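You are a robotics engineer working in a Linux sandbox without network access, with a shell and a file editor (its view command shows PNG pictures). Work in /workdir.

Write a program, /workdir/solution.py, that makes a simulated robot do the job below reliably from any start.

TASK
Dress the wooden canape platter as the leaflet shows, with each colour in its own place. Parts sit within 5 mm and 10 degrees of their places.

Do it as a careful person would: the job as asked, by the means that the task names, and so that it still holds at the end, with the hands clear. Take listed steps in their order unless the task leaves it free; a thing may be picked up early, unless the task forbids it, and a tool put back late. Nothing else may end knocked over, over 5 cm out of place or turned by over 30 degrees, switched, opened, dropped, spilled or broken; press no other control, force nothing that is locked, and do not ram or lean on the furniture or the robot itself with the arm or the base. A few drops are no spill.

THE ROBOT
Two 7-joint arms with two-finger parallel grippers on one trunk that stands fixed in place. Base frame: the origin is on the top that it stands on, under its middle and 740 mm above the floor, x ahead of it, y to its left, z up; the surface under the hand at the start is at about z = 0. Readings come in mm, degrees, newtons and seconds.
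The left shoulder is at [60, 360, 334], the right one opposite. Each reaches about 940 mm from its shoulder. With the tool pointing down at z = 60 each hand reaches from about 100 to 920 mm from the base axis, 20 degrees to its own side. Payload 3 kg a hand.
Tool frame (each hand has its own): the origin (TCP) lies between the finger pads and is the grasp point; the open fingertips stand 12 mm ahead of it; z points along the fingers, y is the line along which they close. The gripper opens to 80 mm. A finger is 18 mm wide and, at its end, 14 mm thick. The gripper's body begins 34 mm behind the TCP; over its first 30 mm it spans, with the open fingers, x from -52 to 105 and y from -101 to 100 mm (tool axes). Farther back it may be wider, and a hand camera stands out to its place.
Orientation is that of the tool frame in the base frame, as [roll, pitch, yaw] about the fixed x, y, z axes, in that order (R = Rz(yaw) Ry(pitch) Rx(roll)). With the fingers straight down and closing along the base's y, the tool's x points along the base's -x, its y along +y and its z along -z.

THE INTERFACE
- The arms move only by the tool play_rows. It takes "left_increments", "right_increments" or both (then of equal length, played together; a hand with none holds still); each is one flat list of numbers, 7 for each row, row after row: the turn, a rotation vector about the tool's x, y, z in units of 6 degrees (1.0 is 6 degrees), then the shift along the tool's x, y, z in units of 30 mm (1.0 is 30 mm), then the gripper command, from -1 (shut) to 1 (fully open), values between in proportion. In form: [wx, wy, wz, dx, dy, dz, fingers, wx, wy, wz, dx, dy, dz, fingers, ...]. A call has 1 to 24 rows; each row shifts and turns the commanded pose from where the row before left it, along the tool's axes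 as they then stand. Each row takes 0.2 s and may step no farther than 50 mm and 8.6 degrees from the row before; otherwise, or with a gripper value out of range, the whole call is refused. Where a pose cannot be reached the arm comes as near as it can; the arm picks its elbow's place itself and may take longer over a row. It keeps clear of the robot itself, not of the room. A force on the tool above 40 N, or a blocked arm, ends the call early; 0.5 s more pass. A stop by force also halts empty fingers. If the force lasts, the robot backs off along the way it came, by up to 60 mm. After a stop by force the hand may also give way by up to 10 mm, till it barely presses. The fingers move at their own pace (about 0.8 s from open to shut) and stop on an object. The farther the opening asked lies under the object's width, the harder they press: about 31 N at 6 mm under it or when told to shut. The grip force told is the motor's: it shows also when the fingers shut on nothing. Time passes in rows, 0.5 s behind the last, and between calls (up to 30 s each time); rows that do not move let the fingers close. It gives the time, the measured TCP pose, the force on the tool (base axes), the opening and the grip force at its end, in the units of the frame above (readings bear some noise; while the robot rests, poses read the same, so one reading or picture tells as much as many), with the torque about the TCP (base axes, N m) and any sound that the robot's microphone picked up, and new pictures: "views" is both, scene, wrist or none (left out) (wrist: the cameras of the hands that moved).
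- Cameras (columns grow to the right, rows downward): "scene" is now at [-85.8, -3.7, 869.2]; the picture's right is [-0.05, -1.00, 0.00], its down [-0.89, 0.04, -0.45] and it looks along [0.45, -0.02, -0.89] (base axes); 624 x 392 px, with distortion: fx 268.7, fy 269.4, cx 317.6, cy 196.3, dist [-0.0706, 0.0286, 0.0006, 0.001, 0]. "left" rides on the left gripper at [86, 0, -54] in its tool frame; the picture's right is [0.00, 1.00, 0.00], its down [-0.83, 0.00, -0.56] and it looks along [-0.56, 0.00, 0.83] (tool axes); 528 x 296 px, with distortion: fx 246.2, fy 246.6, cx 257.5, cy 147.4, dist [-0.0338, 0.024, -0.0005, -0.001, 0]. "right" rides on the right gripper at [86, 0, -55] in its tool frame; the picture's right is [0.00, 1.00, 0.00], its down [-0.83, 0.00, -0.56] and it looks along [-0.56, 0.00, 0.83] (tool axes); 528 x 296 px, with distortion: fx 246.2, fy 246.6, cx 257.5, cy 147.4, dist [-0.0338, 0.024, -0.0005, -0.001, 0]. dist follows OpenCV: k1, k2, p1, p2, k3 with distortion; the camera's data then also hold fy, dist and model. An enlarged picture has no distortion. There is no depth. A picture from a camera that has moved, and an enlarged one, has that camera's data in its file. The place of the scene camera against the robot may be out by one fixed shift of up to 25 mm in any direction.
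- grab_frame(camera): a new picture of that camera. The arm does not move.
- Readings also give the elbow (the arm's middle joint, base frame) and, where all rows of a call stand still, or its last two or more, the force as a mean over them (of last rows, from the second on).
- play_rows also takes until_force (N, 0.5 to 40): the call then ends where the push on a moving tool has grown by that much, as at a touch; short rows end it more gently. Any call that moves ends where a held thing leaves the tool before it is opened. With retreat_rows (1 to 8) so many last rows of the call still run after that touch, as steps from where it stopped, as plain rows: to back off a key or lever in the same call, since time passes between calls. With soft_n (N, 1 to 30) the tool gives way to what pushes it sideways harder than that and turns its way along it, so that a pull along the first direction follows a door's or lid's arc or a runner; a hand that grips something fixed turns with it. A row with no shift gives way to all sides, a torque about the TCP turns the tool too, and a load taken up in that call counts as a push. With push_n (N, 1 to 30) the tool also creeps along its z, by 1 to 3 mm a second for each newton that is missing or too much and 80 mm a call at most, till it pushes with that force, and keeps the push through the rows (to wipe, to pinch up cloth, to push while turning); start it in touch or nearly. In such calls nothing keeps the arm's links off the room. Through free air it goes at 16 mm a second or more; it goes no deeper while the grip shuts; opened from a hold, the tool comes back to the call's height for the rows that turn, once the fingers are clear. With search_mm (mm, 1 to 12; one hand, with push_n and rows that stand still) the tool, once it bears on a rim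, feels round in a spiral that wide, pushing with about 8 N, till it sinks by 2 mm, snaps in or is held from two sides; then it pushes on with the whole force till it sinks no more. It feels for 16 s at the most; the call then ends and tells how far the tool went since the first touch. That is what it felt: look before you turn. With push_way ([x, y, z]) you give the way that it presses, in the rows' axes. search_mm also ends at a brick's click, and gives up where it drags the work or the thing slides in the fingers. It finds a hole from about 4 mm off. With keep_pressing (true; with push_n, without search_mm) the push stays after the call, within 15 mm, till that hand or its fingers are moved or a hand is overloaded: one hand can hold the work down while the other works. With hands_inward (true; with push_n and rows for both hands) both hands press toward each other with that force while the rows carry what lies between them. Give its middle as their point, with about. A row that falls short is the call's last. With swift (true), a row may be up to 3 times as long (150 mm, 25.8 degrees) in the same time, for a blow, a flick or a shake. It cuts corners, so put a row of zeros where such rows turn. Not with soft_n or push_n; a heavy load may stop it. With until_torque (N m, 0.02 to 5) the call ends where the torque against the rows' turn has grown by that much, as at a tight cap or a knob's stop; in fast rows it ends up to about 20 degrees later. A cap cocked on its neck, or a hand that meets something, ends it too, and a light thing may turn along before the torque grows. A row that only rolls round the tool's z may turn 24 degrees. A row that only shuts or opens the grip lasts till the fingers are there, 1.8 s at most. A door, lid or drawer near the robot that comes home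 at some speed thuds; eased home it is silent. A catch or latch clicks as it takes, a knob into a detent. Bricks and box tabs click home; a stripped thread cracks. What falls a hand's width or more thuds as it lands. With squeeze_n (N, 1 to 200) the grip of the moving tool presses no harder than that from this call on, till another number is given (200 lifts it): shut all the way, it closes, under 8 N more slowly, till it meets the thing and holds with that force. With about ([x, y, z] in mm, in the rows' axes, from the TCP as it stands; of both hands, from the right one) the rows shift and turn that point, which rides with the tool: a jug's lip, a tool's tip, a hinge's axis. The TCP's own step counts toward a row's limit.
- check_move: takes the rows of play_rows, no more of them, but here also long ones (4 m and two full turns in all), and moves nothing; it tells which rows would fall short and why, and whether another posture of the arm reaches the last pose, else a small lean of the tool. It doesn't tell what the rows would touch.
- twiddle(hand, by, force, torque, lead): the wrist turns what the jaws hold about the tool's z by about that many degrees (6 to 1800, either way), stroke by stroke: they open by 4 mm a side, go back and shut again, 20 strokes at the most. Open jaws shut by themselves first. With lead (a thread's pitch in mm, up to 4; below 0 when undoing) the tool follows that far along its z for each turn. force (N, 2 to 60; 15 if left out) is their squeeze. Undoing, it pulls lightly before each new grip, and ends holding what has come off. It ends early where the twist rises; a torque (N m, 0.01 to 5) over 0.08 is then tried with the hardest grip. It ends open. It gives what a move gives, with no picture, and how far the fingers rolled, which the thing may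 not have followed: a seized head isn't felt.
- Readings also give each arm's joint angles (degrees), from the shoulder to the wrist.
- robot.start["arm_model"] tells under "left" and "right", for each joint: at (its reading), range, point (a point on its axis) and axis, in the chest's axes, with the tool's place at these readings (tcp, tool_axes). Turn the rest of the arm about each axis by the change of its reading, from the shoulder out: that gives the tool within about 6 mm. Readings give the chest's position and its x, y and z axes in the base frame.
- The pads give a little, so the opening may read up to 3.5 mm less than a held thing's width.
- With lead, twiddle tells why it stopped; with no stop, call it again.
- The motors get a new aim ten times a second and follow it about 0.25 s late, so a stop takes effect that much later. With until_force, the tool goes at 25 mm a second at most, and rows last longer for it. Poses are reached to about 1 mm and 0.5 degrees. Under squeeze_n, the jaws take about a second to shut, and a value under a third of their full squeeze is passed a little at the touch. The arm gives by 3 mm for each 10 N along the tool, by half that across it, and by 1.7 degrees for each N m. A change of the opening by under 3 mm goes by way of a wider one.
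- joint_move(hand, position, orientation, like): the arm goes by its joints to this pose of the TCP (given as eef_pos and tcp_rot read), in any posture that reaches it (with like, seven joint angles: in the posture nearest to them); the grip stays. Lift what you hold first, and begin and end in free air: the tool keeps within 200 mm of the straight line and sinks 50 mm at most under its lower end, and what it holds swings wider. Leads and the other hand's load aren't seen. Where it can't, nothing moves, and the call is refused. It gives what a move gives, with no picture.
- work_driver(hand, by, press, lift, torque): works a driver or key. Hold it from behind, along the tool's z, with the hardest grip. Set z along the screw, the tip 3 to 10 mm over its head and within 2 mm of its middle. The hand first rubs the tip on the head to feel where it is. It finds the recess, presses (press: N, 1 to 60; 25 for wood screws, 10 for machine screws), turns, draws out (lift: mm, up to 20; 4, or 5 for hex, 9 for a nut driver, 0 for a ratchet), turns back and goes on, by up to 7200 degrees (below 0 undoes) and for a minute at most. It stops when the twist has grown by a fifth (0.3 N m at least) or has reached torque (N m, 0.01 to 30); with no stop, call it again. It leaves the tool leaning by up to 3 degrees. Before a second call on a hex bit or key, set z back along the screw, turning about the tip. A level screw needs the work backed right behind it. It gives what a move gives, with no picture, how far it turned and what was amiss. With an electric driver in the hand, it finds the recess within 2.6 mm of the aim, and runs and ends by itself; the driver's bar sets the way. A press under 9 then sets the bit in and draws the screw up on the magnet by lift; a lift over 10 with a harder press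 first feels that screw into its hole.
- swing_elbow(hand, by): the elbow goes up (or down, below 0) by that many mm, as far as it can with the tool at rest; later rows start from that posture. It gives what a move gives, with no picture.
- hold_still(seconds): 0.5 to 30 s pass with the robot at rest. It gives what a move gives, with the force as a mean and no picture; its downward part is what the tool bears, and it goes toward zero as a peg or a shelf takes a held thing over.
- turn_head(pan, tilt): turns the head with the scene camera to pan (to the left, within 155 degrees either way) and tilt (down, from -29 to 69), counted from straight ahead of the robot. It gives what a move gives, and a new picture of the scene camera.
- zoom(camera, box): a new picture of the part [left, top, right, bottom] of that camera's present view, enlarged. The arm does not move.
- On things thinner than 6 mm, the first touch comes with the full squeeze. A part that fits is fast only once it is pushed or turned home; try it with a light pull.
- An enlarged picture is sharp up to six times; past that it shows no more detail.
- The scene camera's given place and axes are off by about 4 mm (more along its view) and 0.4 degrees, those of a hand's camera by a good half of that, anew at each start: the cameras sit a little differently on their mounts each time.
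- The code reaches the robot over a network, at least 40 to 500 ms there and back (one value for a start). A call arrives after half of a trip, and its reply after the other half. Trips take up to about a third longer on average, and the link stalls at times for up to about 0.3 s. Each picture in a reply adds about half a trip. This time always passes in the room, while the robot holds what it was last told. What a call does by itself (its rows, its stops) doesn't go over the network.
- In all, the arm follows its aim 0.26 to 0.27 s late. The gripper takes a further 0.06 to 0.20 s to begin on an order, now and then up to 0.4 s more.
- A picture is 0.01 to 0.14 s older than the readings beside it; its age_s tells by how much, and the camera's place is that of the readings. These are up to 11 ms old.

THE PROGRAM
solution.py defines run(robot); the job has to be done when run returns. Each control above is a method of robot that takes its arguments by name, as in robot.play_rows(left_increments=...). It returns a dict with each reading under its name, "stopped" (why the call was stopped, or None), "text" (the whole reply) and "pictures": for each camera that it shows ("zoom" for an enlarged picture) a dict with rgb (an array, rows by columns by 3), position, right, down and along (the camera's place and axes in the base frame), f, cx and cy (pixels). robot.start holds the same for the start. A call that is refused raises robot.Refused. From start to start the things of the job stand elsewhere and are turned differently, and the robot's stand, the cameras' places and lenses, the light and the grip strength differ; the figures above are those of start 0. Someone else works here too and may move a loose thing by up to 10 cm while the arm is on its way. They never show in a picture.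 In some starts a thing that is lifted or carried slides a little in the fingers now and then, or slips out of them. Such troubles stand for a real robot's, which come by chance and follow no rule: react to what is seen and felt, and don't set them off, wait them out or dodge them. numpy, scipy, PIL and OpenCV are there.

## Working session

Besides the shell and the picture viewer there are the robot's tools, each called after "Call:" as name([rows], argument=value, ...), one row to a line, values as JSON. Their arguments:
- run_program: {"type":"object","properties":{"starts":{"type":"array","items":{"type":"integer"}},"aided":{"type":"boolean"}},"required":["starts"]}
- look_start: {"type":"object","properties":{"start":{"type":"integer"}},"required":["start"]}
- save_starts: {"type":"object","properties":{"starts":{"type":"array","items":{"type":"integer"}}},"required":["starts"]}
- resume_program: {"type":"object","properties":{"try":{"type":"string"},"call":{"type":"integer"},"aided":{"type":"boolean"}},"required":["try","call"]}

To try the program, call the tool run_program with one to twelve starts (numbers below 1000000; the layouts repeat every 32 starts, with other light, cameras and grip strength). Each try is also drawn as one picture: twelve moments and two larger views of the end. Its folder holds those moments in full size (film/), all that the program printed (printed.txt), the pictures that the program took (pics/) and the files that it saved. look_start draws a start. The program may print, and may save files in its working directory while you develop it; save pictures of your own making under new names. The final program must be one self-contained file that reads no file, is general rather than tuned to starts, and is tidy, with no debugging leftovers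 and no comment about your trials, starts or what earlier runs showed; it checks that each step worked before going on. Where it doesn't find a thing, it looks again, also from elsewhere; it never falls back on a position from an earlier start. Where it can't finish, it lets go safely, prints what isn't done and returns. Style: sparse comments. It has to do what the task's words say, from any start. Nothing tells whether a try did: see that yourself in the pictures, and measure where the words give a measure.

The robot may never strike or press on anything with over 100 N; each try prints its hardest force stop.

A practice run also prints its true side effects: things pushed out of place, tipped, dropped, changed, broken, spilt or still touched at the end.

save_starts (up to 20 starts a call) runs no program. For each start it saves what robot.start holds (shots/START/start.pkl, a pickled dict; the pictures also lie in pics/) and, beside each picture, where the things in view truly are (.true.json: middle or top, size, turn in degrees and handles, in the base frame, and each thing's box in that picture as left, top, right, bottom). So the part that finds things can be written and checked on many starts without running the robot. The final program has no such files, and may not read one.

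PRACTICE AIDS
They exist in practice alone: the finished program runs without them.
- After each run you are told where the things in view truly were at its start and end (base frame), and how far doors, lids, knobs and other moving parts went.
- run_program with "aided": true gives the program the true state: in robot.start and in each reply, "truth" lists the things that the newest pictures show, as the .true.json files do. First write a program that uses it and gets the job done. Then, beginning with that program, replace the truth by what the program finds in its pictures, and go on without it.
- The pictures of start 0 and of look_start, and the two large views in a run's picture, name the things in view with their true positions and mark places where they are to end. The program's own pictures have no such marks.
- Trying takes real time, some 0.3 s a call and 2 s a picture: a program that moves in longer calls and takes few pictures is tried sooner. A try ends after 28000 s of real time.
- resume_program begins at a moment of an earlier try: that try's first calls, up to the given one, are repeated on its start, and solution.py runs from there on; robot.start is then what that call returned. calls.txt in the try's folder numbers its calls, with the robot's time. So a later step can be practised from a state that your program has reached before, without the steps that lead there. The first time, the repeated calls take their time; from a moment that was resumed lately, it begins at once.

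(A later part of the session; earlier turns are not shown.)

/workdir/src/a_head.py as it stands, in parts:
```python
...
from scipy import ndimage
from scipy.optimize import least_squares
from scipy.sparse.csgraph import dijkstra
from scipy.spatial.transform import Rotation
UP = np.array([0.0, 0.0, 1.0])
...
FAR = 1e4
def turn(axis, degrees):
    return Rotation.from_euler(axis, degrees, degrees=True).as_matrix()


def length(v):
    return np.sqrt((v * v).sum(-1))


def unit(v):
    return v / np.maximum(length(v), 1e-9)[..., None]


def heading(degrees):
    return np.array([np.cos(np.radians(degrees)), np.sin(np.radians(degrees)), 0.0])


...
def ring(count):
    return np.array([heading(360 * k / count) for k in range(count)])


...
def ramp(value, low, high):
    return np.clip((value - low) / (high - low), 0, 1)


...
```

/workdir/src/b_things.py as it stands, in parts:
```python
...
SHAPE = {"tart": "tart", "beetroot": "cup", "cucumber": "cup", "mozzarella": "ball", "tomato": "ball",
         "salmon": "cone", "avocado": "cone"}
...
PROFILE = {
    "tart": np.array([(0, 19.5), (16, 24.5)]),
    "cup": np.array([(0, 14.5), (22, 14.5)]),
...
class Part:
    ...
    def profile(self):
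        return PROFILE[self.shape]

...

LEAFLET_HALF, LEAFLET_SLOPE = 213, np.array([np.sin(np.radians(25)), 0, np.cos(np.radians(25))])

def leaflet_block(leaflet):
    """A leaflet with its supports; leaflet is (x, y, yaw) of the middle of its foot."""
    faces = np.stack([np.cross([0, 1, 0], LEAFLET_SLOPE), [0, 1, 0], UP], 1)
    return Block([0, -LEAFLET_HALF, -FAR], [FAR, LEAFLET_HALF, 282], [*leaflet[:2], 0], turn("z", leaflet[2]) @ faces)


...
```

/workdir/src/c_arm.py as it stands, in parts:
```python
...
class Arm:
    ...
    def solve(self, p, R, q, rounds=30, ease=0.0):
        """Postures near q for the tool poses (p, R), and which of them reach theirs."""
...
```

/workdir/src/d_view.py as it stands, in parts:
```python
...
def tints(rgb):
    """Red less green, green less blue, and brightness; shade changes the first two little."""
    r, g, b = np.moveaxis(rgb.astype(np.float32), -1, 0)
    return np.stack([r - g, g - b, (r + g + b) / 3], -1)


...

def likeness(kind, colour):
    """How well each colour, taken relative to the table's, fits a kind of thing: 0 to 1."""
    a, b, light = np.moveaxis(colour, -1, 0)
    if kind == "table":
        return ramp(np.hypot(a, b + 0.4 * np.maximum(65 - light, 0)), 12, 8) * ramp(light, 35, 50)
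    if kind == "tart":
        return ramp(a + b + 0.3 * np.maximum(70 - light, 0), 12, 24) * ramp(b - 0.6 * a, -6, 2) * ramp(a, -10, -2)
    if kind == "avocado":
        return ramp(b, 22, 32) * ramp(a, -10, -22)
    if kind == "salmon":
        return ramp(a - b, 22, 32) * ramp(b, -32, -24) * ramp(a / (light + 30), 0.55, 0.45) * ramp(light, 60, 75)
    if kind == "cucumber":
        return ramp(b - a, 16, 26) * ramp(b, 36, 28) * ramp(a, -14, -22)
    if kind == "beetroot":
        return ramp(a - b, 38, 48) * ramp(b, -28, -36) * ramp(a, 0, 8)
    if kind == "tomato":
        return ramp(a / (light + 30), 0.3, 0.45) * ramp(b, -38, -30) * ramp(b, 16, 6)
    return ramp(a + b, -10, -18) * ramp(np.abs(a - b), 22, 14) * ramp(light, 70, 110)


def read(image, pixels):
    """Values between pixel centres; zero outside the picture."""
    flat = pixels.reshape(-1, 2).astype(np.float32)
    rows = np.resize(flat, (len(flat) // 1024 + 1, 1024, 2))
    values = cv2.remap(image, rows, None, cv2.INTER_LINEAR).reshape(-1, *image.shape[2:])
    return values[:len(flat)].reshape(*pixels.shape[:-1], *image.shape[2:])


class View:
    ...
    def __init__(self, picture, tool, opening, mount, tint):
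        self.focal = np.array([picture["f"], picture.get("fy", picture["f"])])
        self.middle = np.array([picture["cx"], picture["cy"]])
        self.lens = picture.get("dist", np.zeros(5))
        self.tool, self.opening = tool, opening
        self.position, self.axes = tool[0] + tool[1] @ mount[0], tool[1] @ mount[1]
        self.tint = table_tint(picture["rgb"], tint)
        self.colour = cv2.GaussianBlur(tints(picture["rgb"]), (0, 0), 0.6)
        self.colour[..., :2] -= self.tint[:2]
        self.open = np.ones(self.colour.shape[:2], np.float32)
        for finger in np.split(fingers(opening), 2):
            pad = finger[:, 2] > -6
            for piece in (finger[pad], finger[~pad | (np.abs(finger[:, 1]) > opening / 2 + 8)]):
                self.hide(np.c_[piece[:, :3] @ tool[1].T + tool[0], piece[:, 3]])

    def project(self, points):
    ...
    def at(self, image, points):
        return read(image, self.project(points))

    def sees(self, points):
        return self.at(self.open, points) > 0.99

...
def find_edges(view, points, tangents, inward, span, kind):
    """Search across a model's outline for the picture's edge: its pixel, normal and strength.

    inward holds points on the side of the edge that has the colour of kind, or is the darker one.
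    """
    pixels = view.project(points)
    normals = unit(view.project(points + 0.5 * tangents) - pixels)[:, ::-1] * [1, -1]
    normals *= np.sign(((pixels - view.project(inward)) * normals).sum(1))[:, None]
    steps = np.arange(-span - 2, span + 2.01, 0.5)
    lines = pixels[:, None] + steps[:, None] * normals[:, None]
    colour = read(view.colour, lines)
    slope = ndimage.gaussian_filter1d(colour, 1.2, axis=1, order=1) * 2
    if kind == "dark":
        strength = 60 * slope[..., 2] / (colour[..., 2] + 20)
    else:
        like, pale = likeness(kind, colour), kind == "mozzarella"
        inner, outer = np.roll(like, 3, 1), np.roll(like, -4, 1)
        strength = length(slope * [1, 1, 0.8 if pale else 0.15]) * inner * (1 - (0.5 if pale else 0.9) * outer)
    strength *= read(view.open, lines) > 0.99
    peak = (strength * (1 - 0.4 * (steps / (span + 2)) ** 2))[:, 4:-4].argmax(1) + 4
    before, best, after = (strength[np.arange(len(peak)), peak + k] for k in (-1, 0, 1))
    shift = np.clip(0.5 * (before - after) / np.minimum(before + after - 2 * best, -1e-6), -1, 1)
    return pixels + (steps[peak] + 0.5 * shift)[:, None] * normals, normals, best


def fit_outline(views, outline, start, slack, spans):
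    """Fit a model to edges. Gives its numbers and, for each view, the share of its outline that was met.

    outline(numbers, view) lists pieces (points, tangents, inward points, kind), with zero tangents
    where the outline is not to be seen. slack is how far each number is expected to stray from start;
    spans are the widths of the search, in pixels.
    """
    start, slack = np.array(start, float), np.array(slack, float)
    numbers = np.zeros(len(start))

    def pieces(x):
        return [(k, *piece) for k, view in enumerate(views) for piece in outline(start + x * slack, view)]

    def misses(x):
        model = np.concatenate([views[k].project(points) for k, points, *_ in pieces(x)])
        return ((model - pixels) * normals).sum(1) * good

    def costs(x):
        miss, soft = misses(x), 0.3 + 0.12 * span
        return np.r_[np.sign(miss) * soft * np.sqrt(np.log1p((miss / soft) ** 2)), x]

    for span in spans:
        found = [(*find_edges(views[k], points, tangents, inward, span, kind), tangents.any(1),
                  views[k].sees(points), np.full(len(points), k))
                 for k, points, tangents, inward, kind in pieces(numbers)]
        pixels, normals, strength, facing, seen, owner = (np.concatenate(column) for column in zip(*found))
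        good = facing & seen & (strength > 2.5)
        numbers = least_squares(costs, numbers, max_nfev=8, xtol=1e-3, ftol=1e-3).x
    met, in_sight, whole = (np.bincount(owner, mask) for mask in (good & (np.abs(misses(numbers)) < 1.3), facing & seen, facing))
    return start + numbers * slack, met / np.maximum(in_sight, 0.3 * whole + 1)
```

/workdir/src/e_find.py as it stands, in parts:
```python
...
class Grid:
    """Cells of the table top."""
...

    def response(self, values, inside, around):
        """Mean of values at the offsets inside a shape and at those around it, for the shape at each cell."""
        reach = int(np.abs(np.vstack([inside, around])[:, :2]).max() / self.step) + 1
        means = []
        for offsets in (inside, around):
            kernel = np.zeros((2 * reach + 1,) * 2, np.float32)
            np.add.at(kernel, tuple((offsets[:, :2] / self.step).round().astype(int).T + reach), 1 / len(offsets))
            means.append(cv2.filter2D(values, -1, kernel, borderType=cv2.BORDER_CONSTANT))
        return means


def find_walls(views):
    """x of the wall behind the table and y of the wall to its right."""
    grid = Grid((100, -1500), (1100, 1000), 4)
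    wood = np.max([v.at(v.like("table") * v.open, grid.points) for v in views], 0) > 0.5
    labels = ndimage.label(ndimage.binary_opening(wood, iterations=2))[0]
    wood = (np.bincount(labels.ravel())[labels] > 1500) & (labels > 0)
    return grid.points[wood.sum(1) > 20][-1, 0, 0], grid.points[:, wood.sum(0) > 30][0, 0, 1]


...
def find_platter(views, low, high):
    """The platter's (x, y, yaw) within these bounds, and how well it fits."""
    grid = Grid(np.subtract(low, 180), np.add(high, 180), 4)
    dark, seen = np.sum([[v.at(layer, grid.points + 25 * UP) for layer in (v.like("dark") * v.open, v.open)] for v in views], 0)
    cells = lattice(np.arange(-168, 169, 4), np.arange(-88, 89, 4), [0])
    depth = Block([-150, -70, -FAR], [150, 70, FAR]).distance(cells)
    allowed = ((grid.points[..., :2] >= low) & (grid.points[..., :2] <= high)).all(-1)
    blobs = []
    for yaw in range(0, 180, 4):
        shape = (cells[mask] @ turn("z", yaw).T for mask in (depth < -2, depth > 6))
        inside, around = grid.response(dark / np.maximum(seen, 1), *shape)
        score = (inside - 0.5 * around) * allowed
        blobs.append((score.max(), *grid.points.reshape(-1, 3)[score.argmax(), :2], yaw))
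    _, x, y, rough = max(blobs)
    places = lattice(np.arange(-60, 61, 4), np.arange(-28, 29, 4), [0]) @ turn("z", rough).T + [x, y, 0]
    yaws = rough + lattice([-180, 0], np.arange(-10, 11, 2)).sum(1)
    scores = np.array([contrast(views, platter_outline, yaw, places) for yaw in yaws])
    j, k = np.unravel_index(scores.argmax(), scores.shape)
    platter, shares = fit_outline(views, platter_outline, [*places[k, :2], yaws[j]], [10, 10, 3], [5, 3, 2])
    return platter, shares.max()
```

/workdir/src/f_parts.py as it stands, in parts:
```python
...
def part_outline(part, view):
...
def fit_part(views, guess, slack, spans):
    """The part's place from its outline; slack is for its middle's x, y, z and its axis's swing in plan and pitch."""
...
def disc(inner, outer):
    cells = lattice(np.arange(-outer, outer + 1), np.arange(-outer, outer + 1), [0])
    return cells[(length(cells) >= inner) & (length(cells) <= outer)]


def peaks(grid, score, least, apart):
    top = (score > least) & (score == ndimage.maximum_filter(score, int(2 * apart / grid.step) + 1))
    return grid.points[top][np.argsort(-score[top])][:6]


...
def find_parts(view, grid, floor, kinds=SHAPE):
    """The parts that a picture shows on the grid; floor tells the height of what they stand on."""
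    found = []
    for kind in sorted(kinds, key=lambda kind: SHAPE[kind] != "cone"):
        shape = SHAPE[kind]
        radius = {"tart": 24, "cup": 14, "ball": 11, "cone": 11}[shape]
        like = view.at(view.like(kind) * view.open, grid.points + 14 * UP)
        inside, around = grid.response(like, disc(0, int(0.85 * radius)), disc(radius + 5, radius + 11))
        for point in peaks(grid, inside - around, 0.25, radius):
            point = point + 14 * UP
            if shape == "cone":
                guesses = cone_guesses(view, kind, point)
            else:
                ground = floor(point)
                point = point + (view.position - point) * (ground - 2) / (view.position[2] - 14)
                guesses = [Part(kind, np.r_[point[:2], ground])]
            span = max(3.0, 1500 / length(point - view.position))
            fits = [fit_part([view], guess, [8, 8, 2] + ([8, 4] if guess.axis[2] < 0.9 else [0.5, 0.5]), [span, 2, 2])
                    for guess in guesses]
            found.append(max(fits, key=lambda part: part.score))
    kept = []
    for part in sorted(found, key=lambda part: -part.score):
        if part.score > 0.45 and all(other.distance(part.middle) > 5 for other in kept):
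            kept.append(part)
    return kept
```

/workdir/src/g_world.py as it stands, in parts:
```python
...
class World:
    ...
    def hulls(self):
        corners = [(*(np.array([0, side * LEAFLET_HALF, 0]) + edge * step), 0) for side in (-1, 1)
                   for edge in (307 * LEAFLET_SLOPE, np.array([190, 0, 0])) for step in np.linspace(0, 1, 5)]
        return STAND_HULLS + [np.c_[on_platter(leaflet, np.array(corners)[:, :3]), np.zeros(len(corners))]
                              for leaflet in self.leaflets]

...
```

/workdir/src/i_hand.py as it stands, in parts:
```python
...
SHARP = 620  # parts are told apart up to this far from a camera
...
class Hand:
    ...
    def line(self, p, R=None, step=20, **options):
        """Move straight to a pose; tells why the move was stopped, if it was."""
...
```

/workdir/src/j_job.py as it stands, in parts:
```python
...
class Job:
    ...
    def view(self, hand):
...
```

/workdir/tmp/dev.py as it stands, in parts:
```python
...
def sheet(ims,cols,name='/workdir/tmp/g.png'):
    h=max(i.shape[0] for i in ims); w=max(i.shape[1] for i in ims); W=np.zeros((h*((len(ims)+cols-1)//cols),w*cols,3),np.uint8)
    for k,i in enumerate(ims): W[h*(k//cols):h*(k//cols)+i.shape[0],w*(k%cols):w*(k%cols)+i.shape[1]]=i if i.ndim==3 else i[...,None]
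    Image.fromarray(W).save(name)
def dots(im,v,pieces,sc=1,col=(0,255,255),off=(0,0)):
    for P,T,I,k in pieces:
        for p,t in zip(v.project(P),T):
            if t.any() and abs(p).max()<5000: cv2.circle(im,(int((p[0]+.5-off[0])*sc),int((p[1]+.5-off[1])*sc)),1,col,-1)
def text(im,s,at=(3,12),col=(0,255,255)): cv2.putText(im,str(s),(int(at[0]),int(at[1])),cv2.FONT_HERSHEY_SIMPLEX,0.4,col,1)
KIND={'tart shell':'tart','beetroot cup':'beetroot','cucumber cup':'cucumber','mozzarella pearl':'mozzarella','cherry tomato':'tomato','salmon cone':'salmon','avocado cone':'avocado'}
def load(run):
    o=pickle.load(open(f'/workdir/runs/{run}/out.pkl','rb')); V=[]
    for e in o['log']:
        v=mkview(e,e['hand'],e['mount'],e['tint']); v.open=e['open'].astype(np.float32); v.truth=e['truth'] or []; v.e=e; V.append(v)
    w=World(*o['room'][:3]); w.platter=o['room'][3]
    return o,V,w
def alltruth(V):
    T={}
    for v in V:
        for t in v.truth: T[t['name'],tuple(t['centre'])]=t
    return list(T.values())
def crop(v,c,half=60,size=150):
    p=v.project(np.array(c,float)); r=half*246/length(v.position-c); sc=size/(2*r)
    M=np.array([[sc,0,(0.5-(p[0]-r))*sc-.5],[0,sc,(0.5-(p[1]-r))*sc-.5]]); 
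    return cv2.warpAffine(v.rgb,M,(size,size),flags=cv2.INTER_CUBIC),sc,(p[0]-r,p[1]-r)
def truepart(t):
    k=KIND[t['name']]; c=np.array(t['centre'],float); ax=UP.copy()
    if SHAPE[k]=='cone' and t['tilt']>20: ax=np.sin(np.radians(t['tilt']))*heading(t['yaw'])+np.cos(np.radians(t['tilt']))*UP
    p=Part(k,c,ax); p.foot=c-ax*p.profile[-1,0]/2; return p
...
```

View /workdir/tmp/g.png

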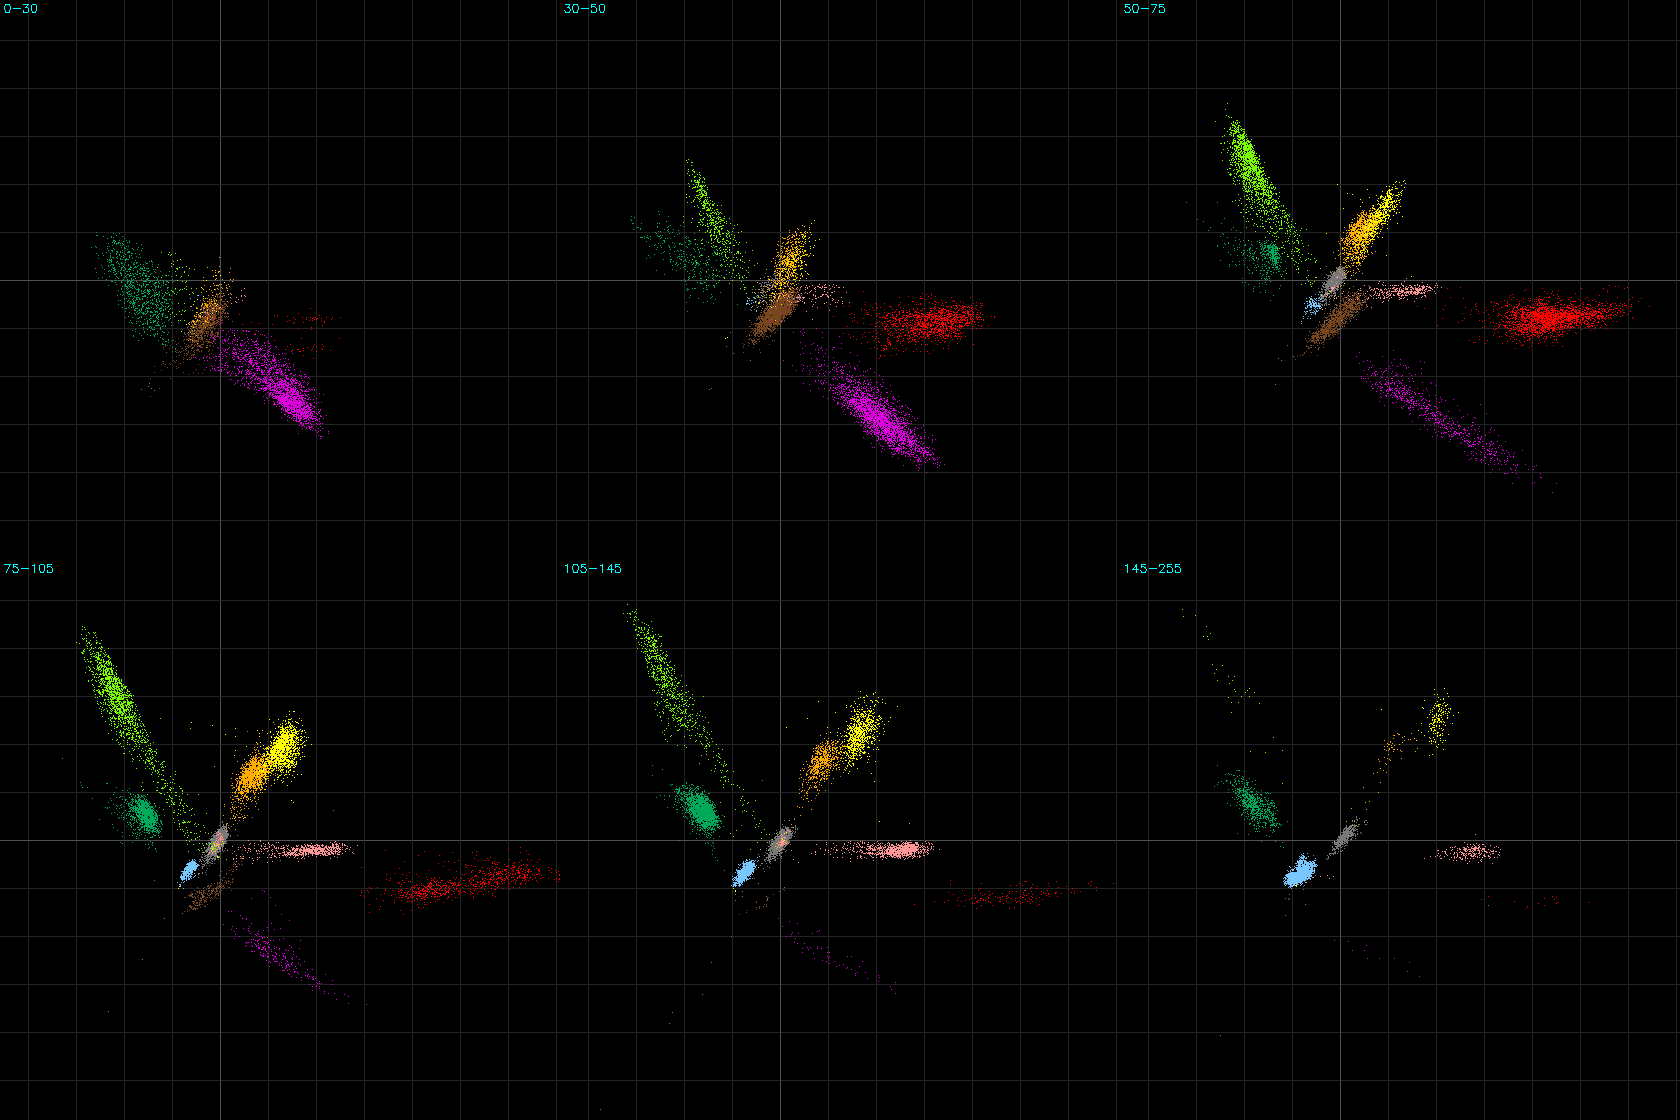

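```bash
cd /workdir; cat > tmp/t.py <<'E'
exec(open('/workdir/tmp/dev.py').read())
S=pickle.load(open('tmp/col.pkl','rb'))
col=dict(table=(120,120,120),platter=(120,70,30),tart=(255,170,0),wafer=(255,255,0),avocado=(120,255,0),cucumber=(0,170,90),salmon=(255,150,150),tomato=(255,0,0),beetroot=(220,0,220),mozzarella=(120,200,255))
ims=[]
def nrm(x):
    L=x[:,2:3]; return ((x[:,:2]-x[:,3:5]*(1-np.exp(-L/25)))*120/(np.minimum(L,110)+30)).T
for lo,hi in ((0,35),(35,70),(70,255)):
    im=np.zeros((640,640,3),np.uint8)
    for g in range(-140,200,20):
        cv2.line(im,(int(260+g*2.),0),(int(260+g*2.),640),(35,35,35) if g else (80,80,80)); cv2.line(im,(0,int(300-g*2.)),(640,int(300-g*2.)),(35,35,35) if g else (80,80,80))
    for k,c in col.items():
        x=S[k]; x=x[(x[:,2]>=lo)&(x[:,2]<hi)]
        a,b=nrm(x)
        if len(a)>30: print(lo,k,len(a),'hue',np.percentile(np.degrees(np.arctan2(b,a))%360 if k in('cucumber','mozzarella','platter') else np.degrees(np.arctan2(b,a)),[2,10,50,90,98]).round(),'mag',np.percentile(np.hypot(a,b),[2,10,50,90,98]).round())
        im[np.clip(300-b*2,0,639).astype(int),np.clip(260+a*2,0,639).astype(int)]=c
    text(im,f'{lo}-{hi}'); ims.append(im)
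sheet(ims,3)
print(np.percentile(S['table'][:,3:6]-S['table'][:,6:9],[1,10,50,90,99],axis=0))
E
python tmp/t.py
```

```text
0 table 1188 hue [-132.  -94.  -29.   27.  132.] mag [ 4.  7. 13. 22. 49.]
0 platter 6156 hue [  2.  16. 316. 350. 358.] mag [ 7.  9. 14. 21. 25.]
0 tart 881 hue [-51.  -5.  41.  63.  88.] mag [ 3.  8. 17. 30. 34.]
0 wafer 156 hue [-140.  -43.   47.   67.   80.] mag [ 3.  8. 19. 35. 37.]
0 avocado 187 hue [112. 118. 128. 144. 157.] mag [12. 17. 34. 54. 71.]
0 cucumber 1406 hue [137. 142. 152. 164. 169.] mag [ 25.  34.  59.  93. 104.]
0 salmon 64 hue [-10.  -2.   6.  24.  35.] mag [ 6. 15. 26. 36. 39.]
0 tomato 334 hue [-21. -19. -11.  -8.  -6.] mag [ 61.  68. 101. 114. 118.]
0 beetroot 4173 hue [-49. -47. -44. -33. -24.] mag [ 44.  76. 115. 132. 140.]
35 table 12904 hue [-166. -129.   71.  123.  166.] mag [ 1.  3.  6. 16. 26.]
35 platter 9687 hue [  7. 254. 290. 342. 355.] mag [ 9. 11. 16. 25. 31.]
35 tart 4370 hue [32. 50. 62. 72. 78.] mag [11. 20. 31. 39. 42.]
35 wafer 2168 hue [-65.  48.  57.  62.  70.] mag [13. 24. 40. 50. 55.]
35 avocado 2728 hue [121. 122. 126. 134. 145.] mag [25. 44. 74. 90. 96.]
35 cucumber 604 hue [141. 147. 155. 169. 179.] mag [ 31.  36.  44.  75. 100.]
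35 salmon 606 hue [-142.  -13.   -3.    3.   16.] mag [ 4. 16. 33. 44. 50.]
35 tomato 4268 hue [-15. -12.  -8.  -5.  -3.] mag [ 85. 102. 120. 131. 139.]
35 beetroot 2912 hue [-64. -55. -47. -44. -40.] mag [ 55.  73. 120. 142. 149.]
35 mozzarella 145 hue [195. 202. 218. 227. 231.] mag [ 9. 12. 15. 19. 24.]
70 table 62708 hue [-160. -128.   28.   91.  155.] mag [ 0.  1.  2.  6. 13.]
70 platter 1277 hue [243. 247. 261. 296. 328.] mag [12. 15. 22. 29. 31.]
70 tart 8269 hue [50. 55. 62. 68. 72.] mag [17. 25. 32. 38. 41.]
70 wafer 9236 hue [28. 48. 54. 60. 63.] mag [13. 40. 48. 54. 59.]
70 avocado 3965 hue [120. 122. 125. 131. 145.] mag [ 9. 35. 72. 88. 95.]
70 cucumber 4990 hue [149. 152. 159. 167. 173.] mag [24. 26. 31. 38. 43.]
70 salmon 3210 hue [-119.  -10.   -5.   -2.   50.] mag [ 1. 15. 41. 49. 53.]
70 tomato 1518 hue [-18. -15. -10.  -5.  -3.] mag [ 70.  81. 108. 135. 141.]
70 beetroot 435 hue [-83. -73. -62. -54. -47.] mag [31. 40. 53. 75. 91.]
70 mozzarella 5367 hue [210. 217. 222. 227. 230.] mag [13. 14. 17. 21. 24.]
[[ -4.67  -5.11 -63.78]
 [ -3.11  -3.67 -33.59]
 [ -0.67  -0.67  -6.04]
 [  1.89   1.89  19.  ]
 [  3.22   4.11  40.22]]
```

View /workdir/tmp/g.png

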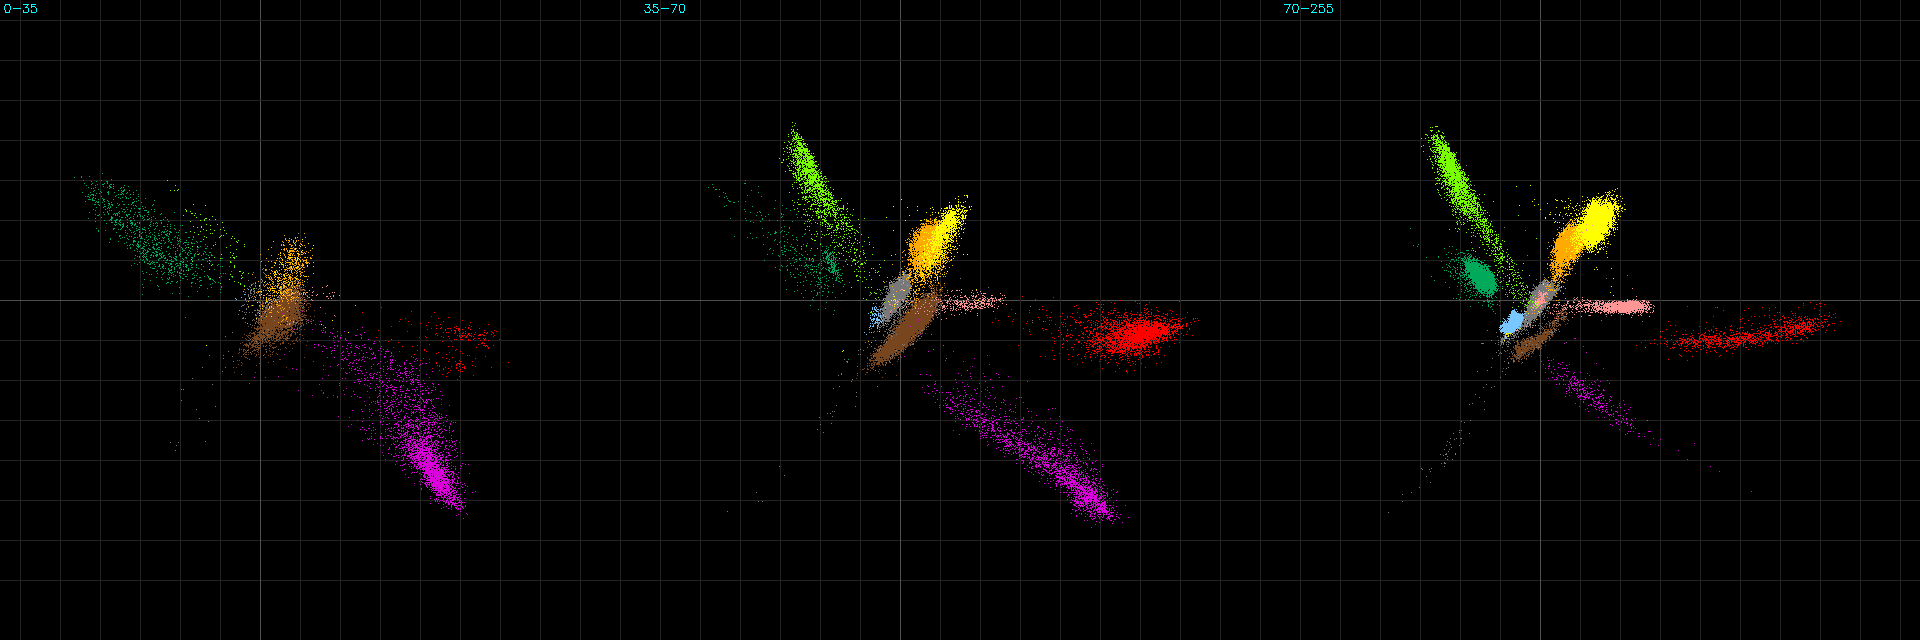

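```bash
cd /workdir; python - <<'E'
s=open('/workdir/src/a_head.py').read()
s=s.replace('''    return np.array([heading(360 * k / count) for k in range(count)])''','''    angles = np.arange(count) * 2 * np.pi / count
    return np.stack([np.cos(angles), np.sin(angles), 0 * angles], 1)''')
s=s.replace("from scipy.optimize import least_squares\n","")
open('/workdir/src/a_head.py','w').write(s)
s=open('/workdir/src/d_view.py').read()
a=s.index('def likeness'); b=s.index('def read(')
s=s[:a]+'''# Colours as they differ from the table's: hue, its tolerance, and the least and greatest strength.
COLOUR = {"tart": (60, 28, 16, FAR), "avocado": (124, 16, 28, FAR), "cucumber": (160, 22, 20, FAR),
          "salmon": (-4, 17, 27, 66), "tomato": (-10, 16, 62, FAR), "beetroot": (-56, 34, 38, FAR),
          "mozzarella": (218, 24, 10, 28), "table": (0, FAR, 0, 10)}


def likeness(kind, colour):
    """How well each colour fits a kind of thing, from 0 to 1."""
    hue, tolerance, least, most = COLOUR[kind]
    a, b, light = np.moveaxis(colour, -1, 0)
    strength, off = np.hypot(a, b), np.abs((np.degrees(np.arctan2(b, a)) - hue + 180) % 360 - 180)
    like = ramp(off, tolerance + 4, tolerance - 4) * ramp(strength, 1.12 * most, 0.88 * most)
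    like *= ramp(strength, 0.8 * least - 1, 1.2 * least)
    return like * ramp(light, 35, 55) if kind in ("table", "mozzarella", "salmon") else like


'''+s[b:]
s=s.replace('''        self.colour[..., :2] -= self.tint[:2]
''','''        light = self.colour[..., 2:]
        self.colour[..., :2] -= self.tint[:2] * (1 - np.exp(-light / 25))
        self.colour[..., :2] *= 120 / (np.minimum(light, 110) + 30)
''')
a=s.index('def fit_outline')
s=s[:a]+'''def fit_outline(views, outline, start, slack, spans):
    """Fit a model to edges. Gives its numbers and, for each view, the share of its outline that was met.

    outline(numbers, view) lists pieces (points, tangents, inward points, kind), with zero tangents
    where the outline is not to be seen. slack is how far each number is expected to stray from start;
    spans are the widths of the search, in pixels.
    """
    start, slack = np.array(start, float), np.array(slack, float)
    x, each = np.zeros(len(start)), np.eye(len(start))

    def pieces(x):
        return [(k, *piece) for k, view in enumerate(views) for piece in outline(start + x * slack, view)]

    def misses(model):
        return ((np.concatenate([views[k].project(points) for k, points, *_ in model]) - pixels) * normals).sum(1)

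    for span in spans:
        model = pieces(x)
        found = [(*find_edges(views[k], points, tangents, inward, span, kind), tangents.any(1),
                  views[k].sees(points), np.full(len(points), k)) for k, points, tangents, inward, kind in model]
        pixels, normals, strength, facing, seen, owner = (np.concatenate(column) for column in zip(*found))
        good = facing & seen & (strength > 2.5)
        miss = misses(model)
        slopes = np.stack([misses(pieces(x + 0.01 * way)) - miss for way in each], 1) / 0.01
        for soft in np.geomspace(span, 0.3 + 0.12 * span, 6):
            weighted = slopes.T * good / (1 + (miss / soft) ** 2)
            step = -np.linalg.solve(weighted @ slopes + each, weighted @ miss + x)
            x, miss = x + step, miss + slopes @ step
    met, in_sight, whole = (np.bincount(owner, mask) for mask in (good & (np.abs(miss) < 0.65 * span), facing & seen, facing))
    return start + x * slack, met / np.maximum(in_sight, 0.3 * whole + 1)
'''
s=s.replace("(1 - (0.5 if pale else 0.9) * outer)","(1 - (0.3 if pale else 0.9) * outer)")
open('/workdir/src/d_view.py','w').write(s)
s=open('/workdir/src/b_things.py').read()
s=s.replace("LEAFLET_HALF, LEAFLET_SLOPE = 213,","LEAFLET_HALF, LEAFLET_SLOPE = 211,").replace("LEAFLET_HALF, 282]","LEAFLET_HALF, 270]").replace("(16, 24.5)","(16, 24.2)")
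open('/workdir/src/b_things.py','w').write(s)
s=open('/workdir/src/g_world.py').read()
s=s.replace("307 * LEAFLET_SLOPE","296 * LEAFLET_SLOPE").replace("np.array([190, 0, 0])","np.array([193, 0, 0])")
open('/workdir/src/g_world.py','w').write(s)
s=open('/workdir/src/f_parts.py').read()
s=s.replace('''        like = view.at(view.like(kind) * view.open, grid.points + 14 * UP)
        inside, around = grid.response(like, disc(0, int(0.85 * radius)), disc(radius + 5, radius + 11))
        for point in peaks(grid, inside - around, 0.25, radius):
''','''        like = read(view.like(kind) * view.open, pixels)
        blob, _ = grid.response(like, disc(0, int(0.85 * radius)), disc(radius + 5, radius + 11))
        _, around = grid.response(like + (kind == "mozzarella") * unknown, disc(0, 1), disc(radius + 5, radius + 11))
        for point in peaks(grid, blob - around, 0.55 if kind == "mozzarella" else 0.25, radius):
''')
s=s.replace('''    found = []
    for kind in sorted(kinds, key=lambda kind: SHAPE[kind] != "cone"):
''','''    found, pixels = [], view.project(grid.points + 14 * UP)
    unknown = 1 - read(view.open, pixels)
    for kind in kinds:
''')
s=s.replace('''        blob, _ = grid.response(like, disc(0, int(0.85 * radius)), disc(radius + 5, radius + 11))
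        _, around = grid.response(like + (kind == "mozzarella") * unknown, disc(0, 1), disc(radius + 5, radius + 11))
''','''        blob = grid.mean(like, disc(0, int(0.85 * radius)))
        around = grid.mean(like + (kind == "mozzarella") * unknown, disc(radius + 5, radius + 11))
''')
open('/workdir/src/f_parts.py','w').write(s)
s=open('/workdir/src/e_find.py').read()
a=s.index('    def response'); b=s.index('def find_walls')
s=s[:a]+'''    def mean(self, values, offsets):
        """For each cell, the mean of the values at these offsets from it."""
        cells = (offsets[:, :2] / self.step).round().astype(int)
        reach = np.abs(cells).max()
        kernel = np.zeros((2 * reach + 1,) * 2, np.float32)
        np.add.at(kernel, tuple(cells.T + reach), 1 / len(cells))
        return cv2.filter2D(values, -1, kernel, borderType=cv2.BORDER_CONSTANT)


'''+s[b:]
s=s.replace('''        shape = (cells[mask] @ turn("z", yaw).T for mask in (depth < -2, depth > 6))
        inside, around = grid.response(dark / np.maximum(seen, 1), *shape)
''','''        inside, around = (grid.mean(dark / np.maximum(seen, 1), cells[mask] @ turn("z", yaw).T)
                          for mask in (depth < -2, depth > 6))
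''')
open('/workdir/src/e_find.py','w').write(s)
E
cat > tmp/ev.py <<'E'
exec(open('/workdir/tmp/dev.py').read())
import collections,os
stat=collections.defaultdict(list); bad=[]; n=0; tt=0
for run in [r for r in sorted(os.listdir('runs')) if any(r.startswith(a) for a in sys.argv[1:])]:
    o,V,w=load(run); T=[t for t in alltruth(V) if t['name'] in KIND]
    for i,v in enumerate(V[2:],2):
        c=v.position-v.axes[:,2]*v.position[2]/v.axes[2,2]
        grid=Grid(np.maximum(c[:2]-520,[w.back-860,w.right]),np.minimum(c[:2]+520,[w.back,w.right+1130]),2.5)
        t0=time.time(); F=find_parts(v,grid,w.floor); tt+=time.time()-t0; n+=1
        F=[f for f in F if length(f.middle-v.position)<SHARP]
        used=set()
        for t in T:
            c=np.array(t['centre']); k=KIND[t['name']]
            m=[f for f in F if f.kind==k and length(f.middle-c)<10]
            vis=v.sees(c+ring(8)*(45 if SHAPE[k]=='cone' else 25)).all() and length(c-v.position)<SHARP
            if m:
                used.add(id(m[0])); stat[k,bool(length(c-v.position)<330)].append(np.r_[m[0].middle-c,m[0].score,1])
            elif vis:
                im,sc,off=crop(v,c); text(im,f'miss {k}'); text(im,f'{run[4:]} {i}',(3,145)); bad.append(im)
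        for f in F:
            if id(f) not in used and not (f.score>.75 and sum(KIND[t['name']]==f.kind for t in T)<2):
                im,sc,off=crop(v,f.middle); dots(im,v,part_outline(f,v),sc,off=off); text(im,f'FP {f.kind} {f.score:.2f}'); text(im,f'{run[4:]} {i}',(3,145)); bad.append(im)
for k in sorted(stat):
    a=np.array(stat[k]); print(k,len(a),'mean',a.mean(0)[:4],'sd',a.std(0)[:4],'p2,10 score',np.percentile(a[:,3],[2,10]).round(2))
print(len(bad),'bad; s/view',tt/n)
if bad: sheet(bad[:96],12)
E
python tmp/ev.py 010 011
```

```text
('avocado', False) 135 mean [-0.6  0.8  0.6  0.9] sd [1.87 1.46 0.96 0.06] p2,10 score [0.77 0.82]
('avocado', True) 40 mean [-0.54  0.5   0.51  0.93] sd [1.08 0.84 0.93 0.07] p2,10 score [0.74 0.87]
('beetroot', False) 133 mean [-0.74 -0.87 -0.51  0.8 ] sd [2.19 1.99 1.76 0.13] p2,10 score [0.5  0.63]
('beetroot', True) 49 mean [-0.6  -0.42 -1.11  0.77] sd [1.16 1.2  1.63 0.16] p2,10 score [0.5  0.53]
('cucumber', False) 153 mean [-0.4  -0.36  0.38  0.93] sd [1.48 1.62 1.37 0.09] p2,10 score [0.63 0.81]
('cucumber', True) 37 mean [-0.43  0.13  0.48  0.92] sd [1.06 1.18 1.78 0.09] p2,10 score [0.71 0.79]
('mozzarella', False) 115 mean [-0.62 -0.21  0.82  0.97] sd [1.41 1.27 0.2  0.07] p2,10 score [0.77 0.91]
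('mozzarella', True) 34 mean [-0.47 -0.21  0.82  0.98] sd [0.51 0.6  0.28 0.06] p2,10 score [0.79 0.92]
('salmon', False) 67 mean [-0.22  0.51  0.77  0.91] sd [1.56 1.43 0.34 0.07] p2,10 score [0.71 0.82]
('salmon', True) 19 mean [-0.59 -0.18  0.1   0.92] sd [0.92 1.04 0.65 0.12] p2,10 score [0.57 0.82]
('tart', False) 254 mean [-0.37 -0.67 -0.28  0.86] sd [1.86 2.15 2.15 0.12] p2,10 score [0.57 0.69]
('tart', True) 64 mean [-0.42 -0.41  0.7   0.88] sd [1.06 1.01 2.12 0.11] p2,10 score [0.67 0.74]
('tomato', False) 133 mean [-0.48 -0.03  0.41  0.98] sd [1.41 1.46 0.95 0.05] p2,10 score [0.81 0.91]
('tomato', True) 41 mean [-0.58 -0.16 -0.26  0.98] sd [0.62 0.74 1.21 0.07] p2,10 score [0.78 0.95]
316 bad; s/view 0.9550584526732564
```

View /workdir/tmp/g.png

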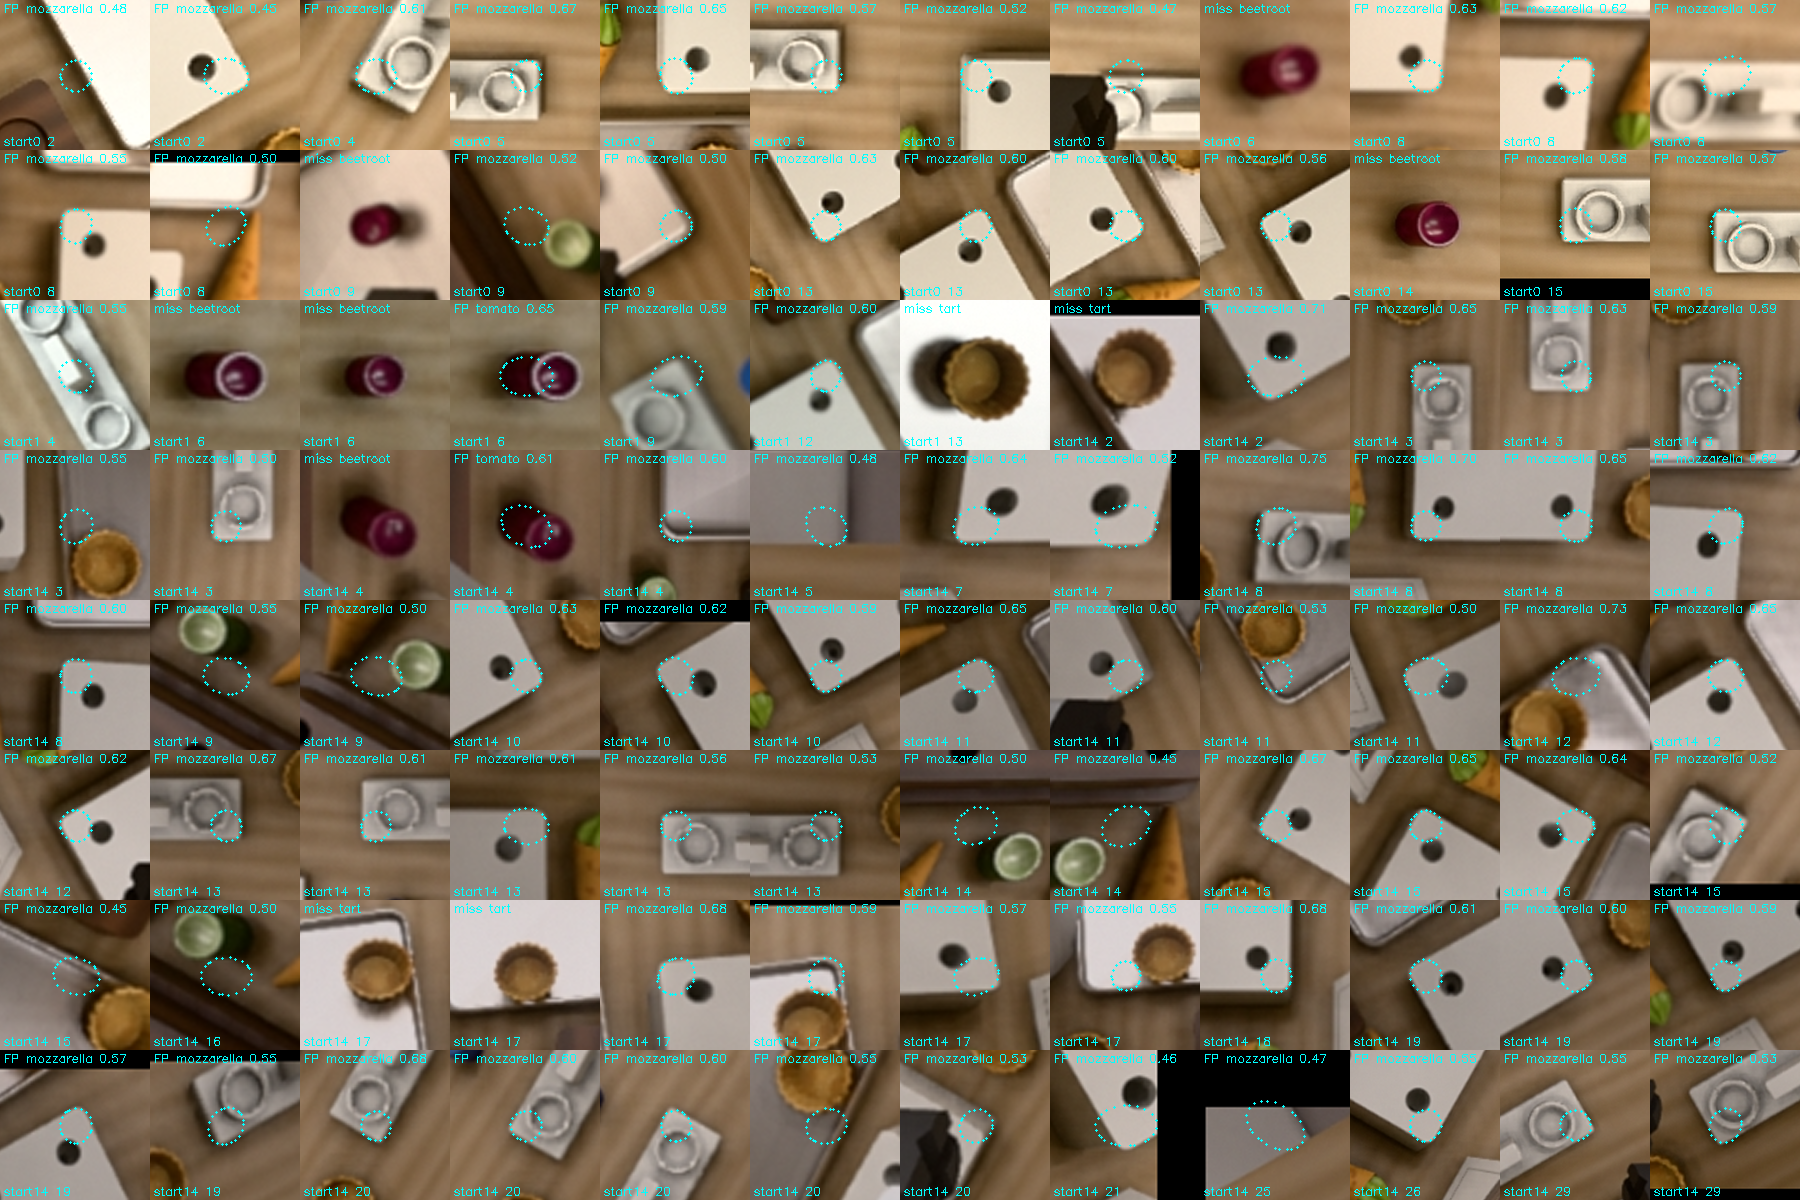

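```bash
cd /workdir; cat > tmp/t.py <<'E'
exec(open('/workdir/tmp/dev.py').read())
import collections,os
D=[]
for run in [r for r in sorted(os.listdir('runs')) if r[:3] in('010','011')]:
    o,V,w=load(run); T=[t for t in alltruth(V) if t['name'] in KIND]
    for v in V[2:]:
        v.raw=cv2.GaussianBlur(tints(v.rgb),(0,0),0.6)
        for t in T:
            p=truepart(t)
            if p.shape!='cone' and v.sees(p.middle+ring(8)*30).all() and length(p.middle-v.position)<330: D.append((v,p))
print(len(D))
def make(wl,io,oo,sig):
  def find_edges(view, points, tangents, inward, span, kind):
    pixels = view.project(points)
    normals = unit(view.project(points + 0.5 * tangents) - pixels)[:, ::-1] * [1, -1]
    normals *= np.sign(((pixels - view.project(inward)) * normals).sum(1))[:, None]
    steps = np.arange(-span - 3, span + 3.01, 0.5)
    lines = pixels[:, None] + steps[:, None] * normals[:, None]
    colour = read(view.colour, lines)
    slope = ndimage.gaussian_filter1d(read(view.raw,lines), sig, axis=1, order=1) * 2
    like, pale = likeness(kind, colour), kind == "mozzarella"
    inner, outer = np.maximum(np.roll(like, io, 1),np.roll(like, io+2, 1)), np.roll(like, -oo, 1)
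    strength = length(slope * [1, 1, 1 if pale else wl]) * inner * (1 - (0.3 if pale else 0.9) * outer)
    strength *= read(view.open, lines) > 0.99
    peak = (strength * (1 - 0.4 * (steps / (span + 2)) ** 2))[:, 6:-6].argmax(1) + 6
    before, best, after = (strength[np.arange(len(peak)), peak + k] for k in (-1, 0, 1))
    shift = np.clip(0.5 * (before - after) / np.minimum(before + after - 2 * best, -1e-6), -1, 1)
    return pixels + (steps[peak] + 0.5 * shift)[:, None] * normals, normals, best
  return find_edges
for par in ((0.15,3,4,1.2),(0.5,3,4,1.2),(1,3,4,1.2),(0.5,4,5,1.2),(1,4,5,1.2),(0.5,3,6,1.2)):
    find_edges=make(*par); st=collections.defaultdict(list)
    for v,p in D:
        f=fit_part([v],replace(p,foot=p.foot+[1,1,0]),[8,8,30,.5,.5],[5,2,2]); e=(f.middle-p.middle); r=unit(p.middle-v.position)
        st[p.kind].append([length(e-(e@r)*r),(e@r)/length(p.middle-v.position)*p.profile[:,1].max(),f.score])
    print(par,' | '.join(f"{k[:4]} lat {np.mean(a[:,0]):.2f} dr {np.mean(a[:,1]):.2f}±{np.std(a[:,1]):.2f} s {np.mean(a[:,2]):.2f},{np.percentile(a[:,2],5):.2f}" for k,a in ((k,np.array(st[k])) for k in sorted(st))))
E
python tmp/t.py
```

```text
182
(0.15, 3, 4, 1.2) beet lat 1.12 dr 0.55±0.24 s 0.90,0.77 | cucu lat 1.01 dr 0.18±0.15 s 0.97,0.88 | mozz lat 0.98 dr 0.07±0.10 s 0.98,0.87 | tart lat 0.96 dr -0.06±0.22 s 0.91,0.72 | toma lat 1.09 dr 0.47±0.10 s 1.00,1.00
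(0.5, 3, 4, 1.2) beet lat 1.12 dr 0.50±0.25 s 0.90,0.77 | cucu lat 1.03 dr 0.32±0.20 s 0.97,0.86 | mozz lat 0.98 dr 0.07±0.10 s 0.98,0.87 | tart lat 1.00 dr 0.04±0.23 s 0.91,0.75 | toma lat 1.07 dr 0.44±0.10 s 1.00,1.00
(1, 3, 4, 1.2) beet lat 1.08 dr 0.44±0.25 s 0.91,0.77 | cucu lat 1.03 dr 0.35±0.23 s 0.95,0.80 | mozz lat 0.98 dr 0.07±0.10 s 0.98,0.87 | tart lat 1.09 dr 0.31±0.46 s 0.86,0.67 | toma lat 1.05 dr 0.41±0.11 s 1.00,1.00
(0.5, 4, 5, 1.2) beet lat 1.12 dr 0.50±0.24 s 0.90,0.77 | cucu lat 1.05 dr 0.43±0.24 s 0.96,0.80 | mozz lat 0.99 dr 0.10±0.08 s 0.97,0.87 | tart lat 0.99 dr 0.13±0.35 s 0.89,0.69 | toma lat 1.07 dr 0.44±0.10 s 1.00,1.00
(1, 4, 5, 1.2) beet lat 1.07 dr 0.44±0.24 s 0.91,0.77 | cucu lat 1.09 dr 0.47±0.27 s 0.94,0.73 | mozz lat 0.99 dr 0.10±0.08 s 0.97,0.87 | tart lat 1.13 dr 0.68±0.54 s 0.86,0.69 | toma lat 1.05 dr 0.41±0.11 s 1.00,1.00
(0.5, 3, 6, 1.2) beet lat 1.14 dr 0.51±0.25 s 0.90,0.77 | cucu lat 1.13 dr 0.50±0.26 s 0.93,0.74 | mozz lat 1.00 dr 0.11±0.08 s 0.97,0.87 | tart lat 1.09 dr 0.45±0.57 s 0.88,0.69 | toma lat 1.07 dr 0.44±0.10 s 1.00,1.00
```

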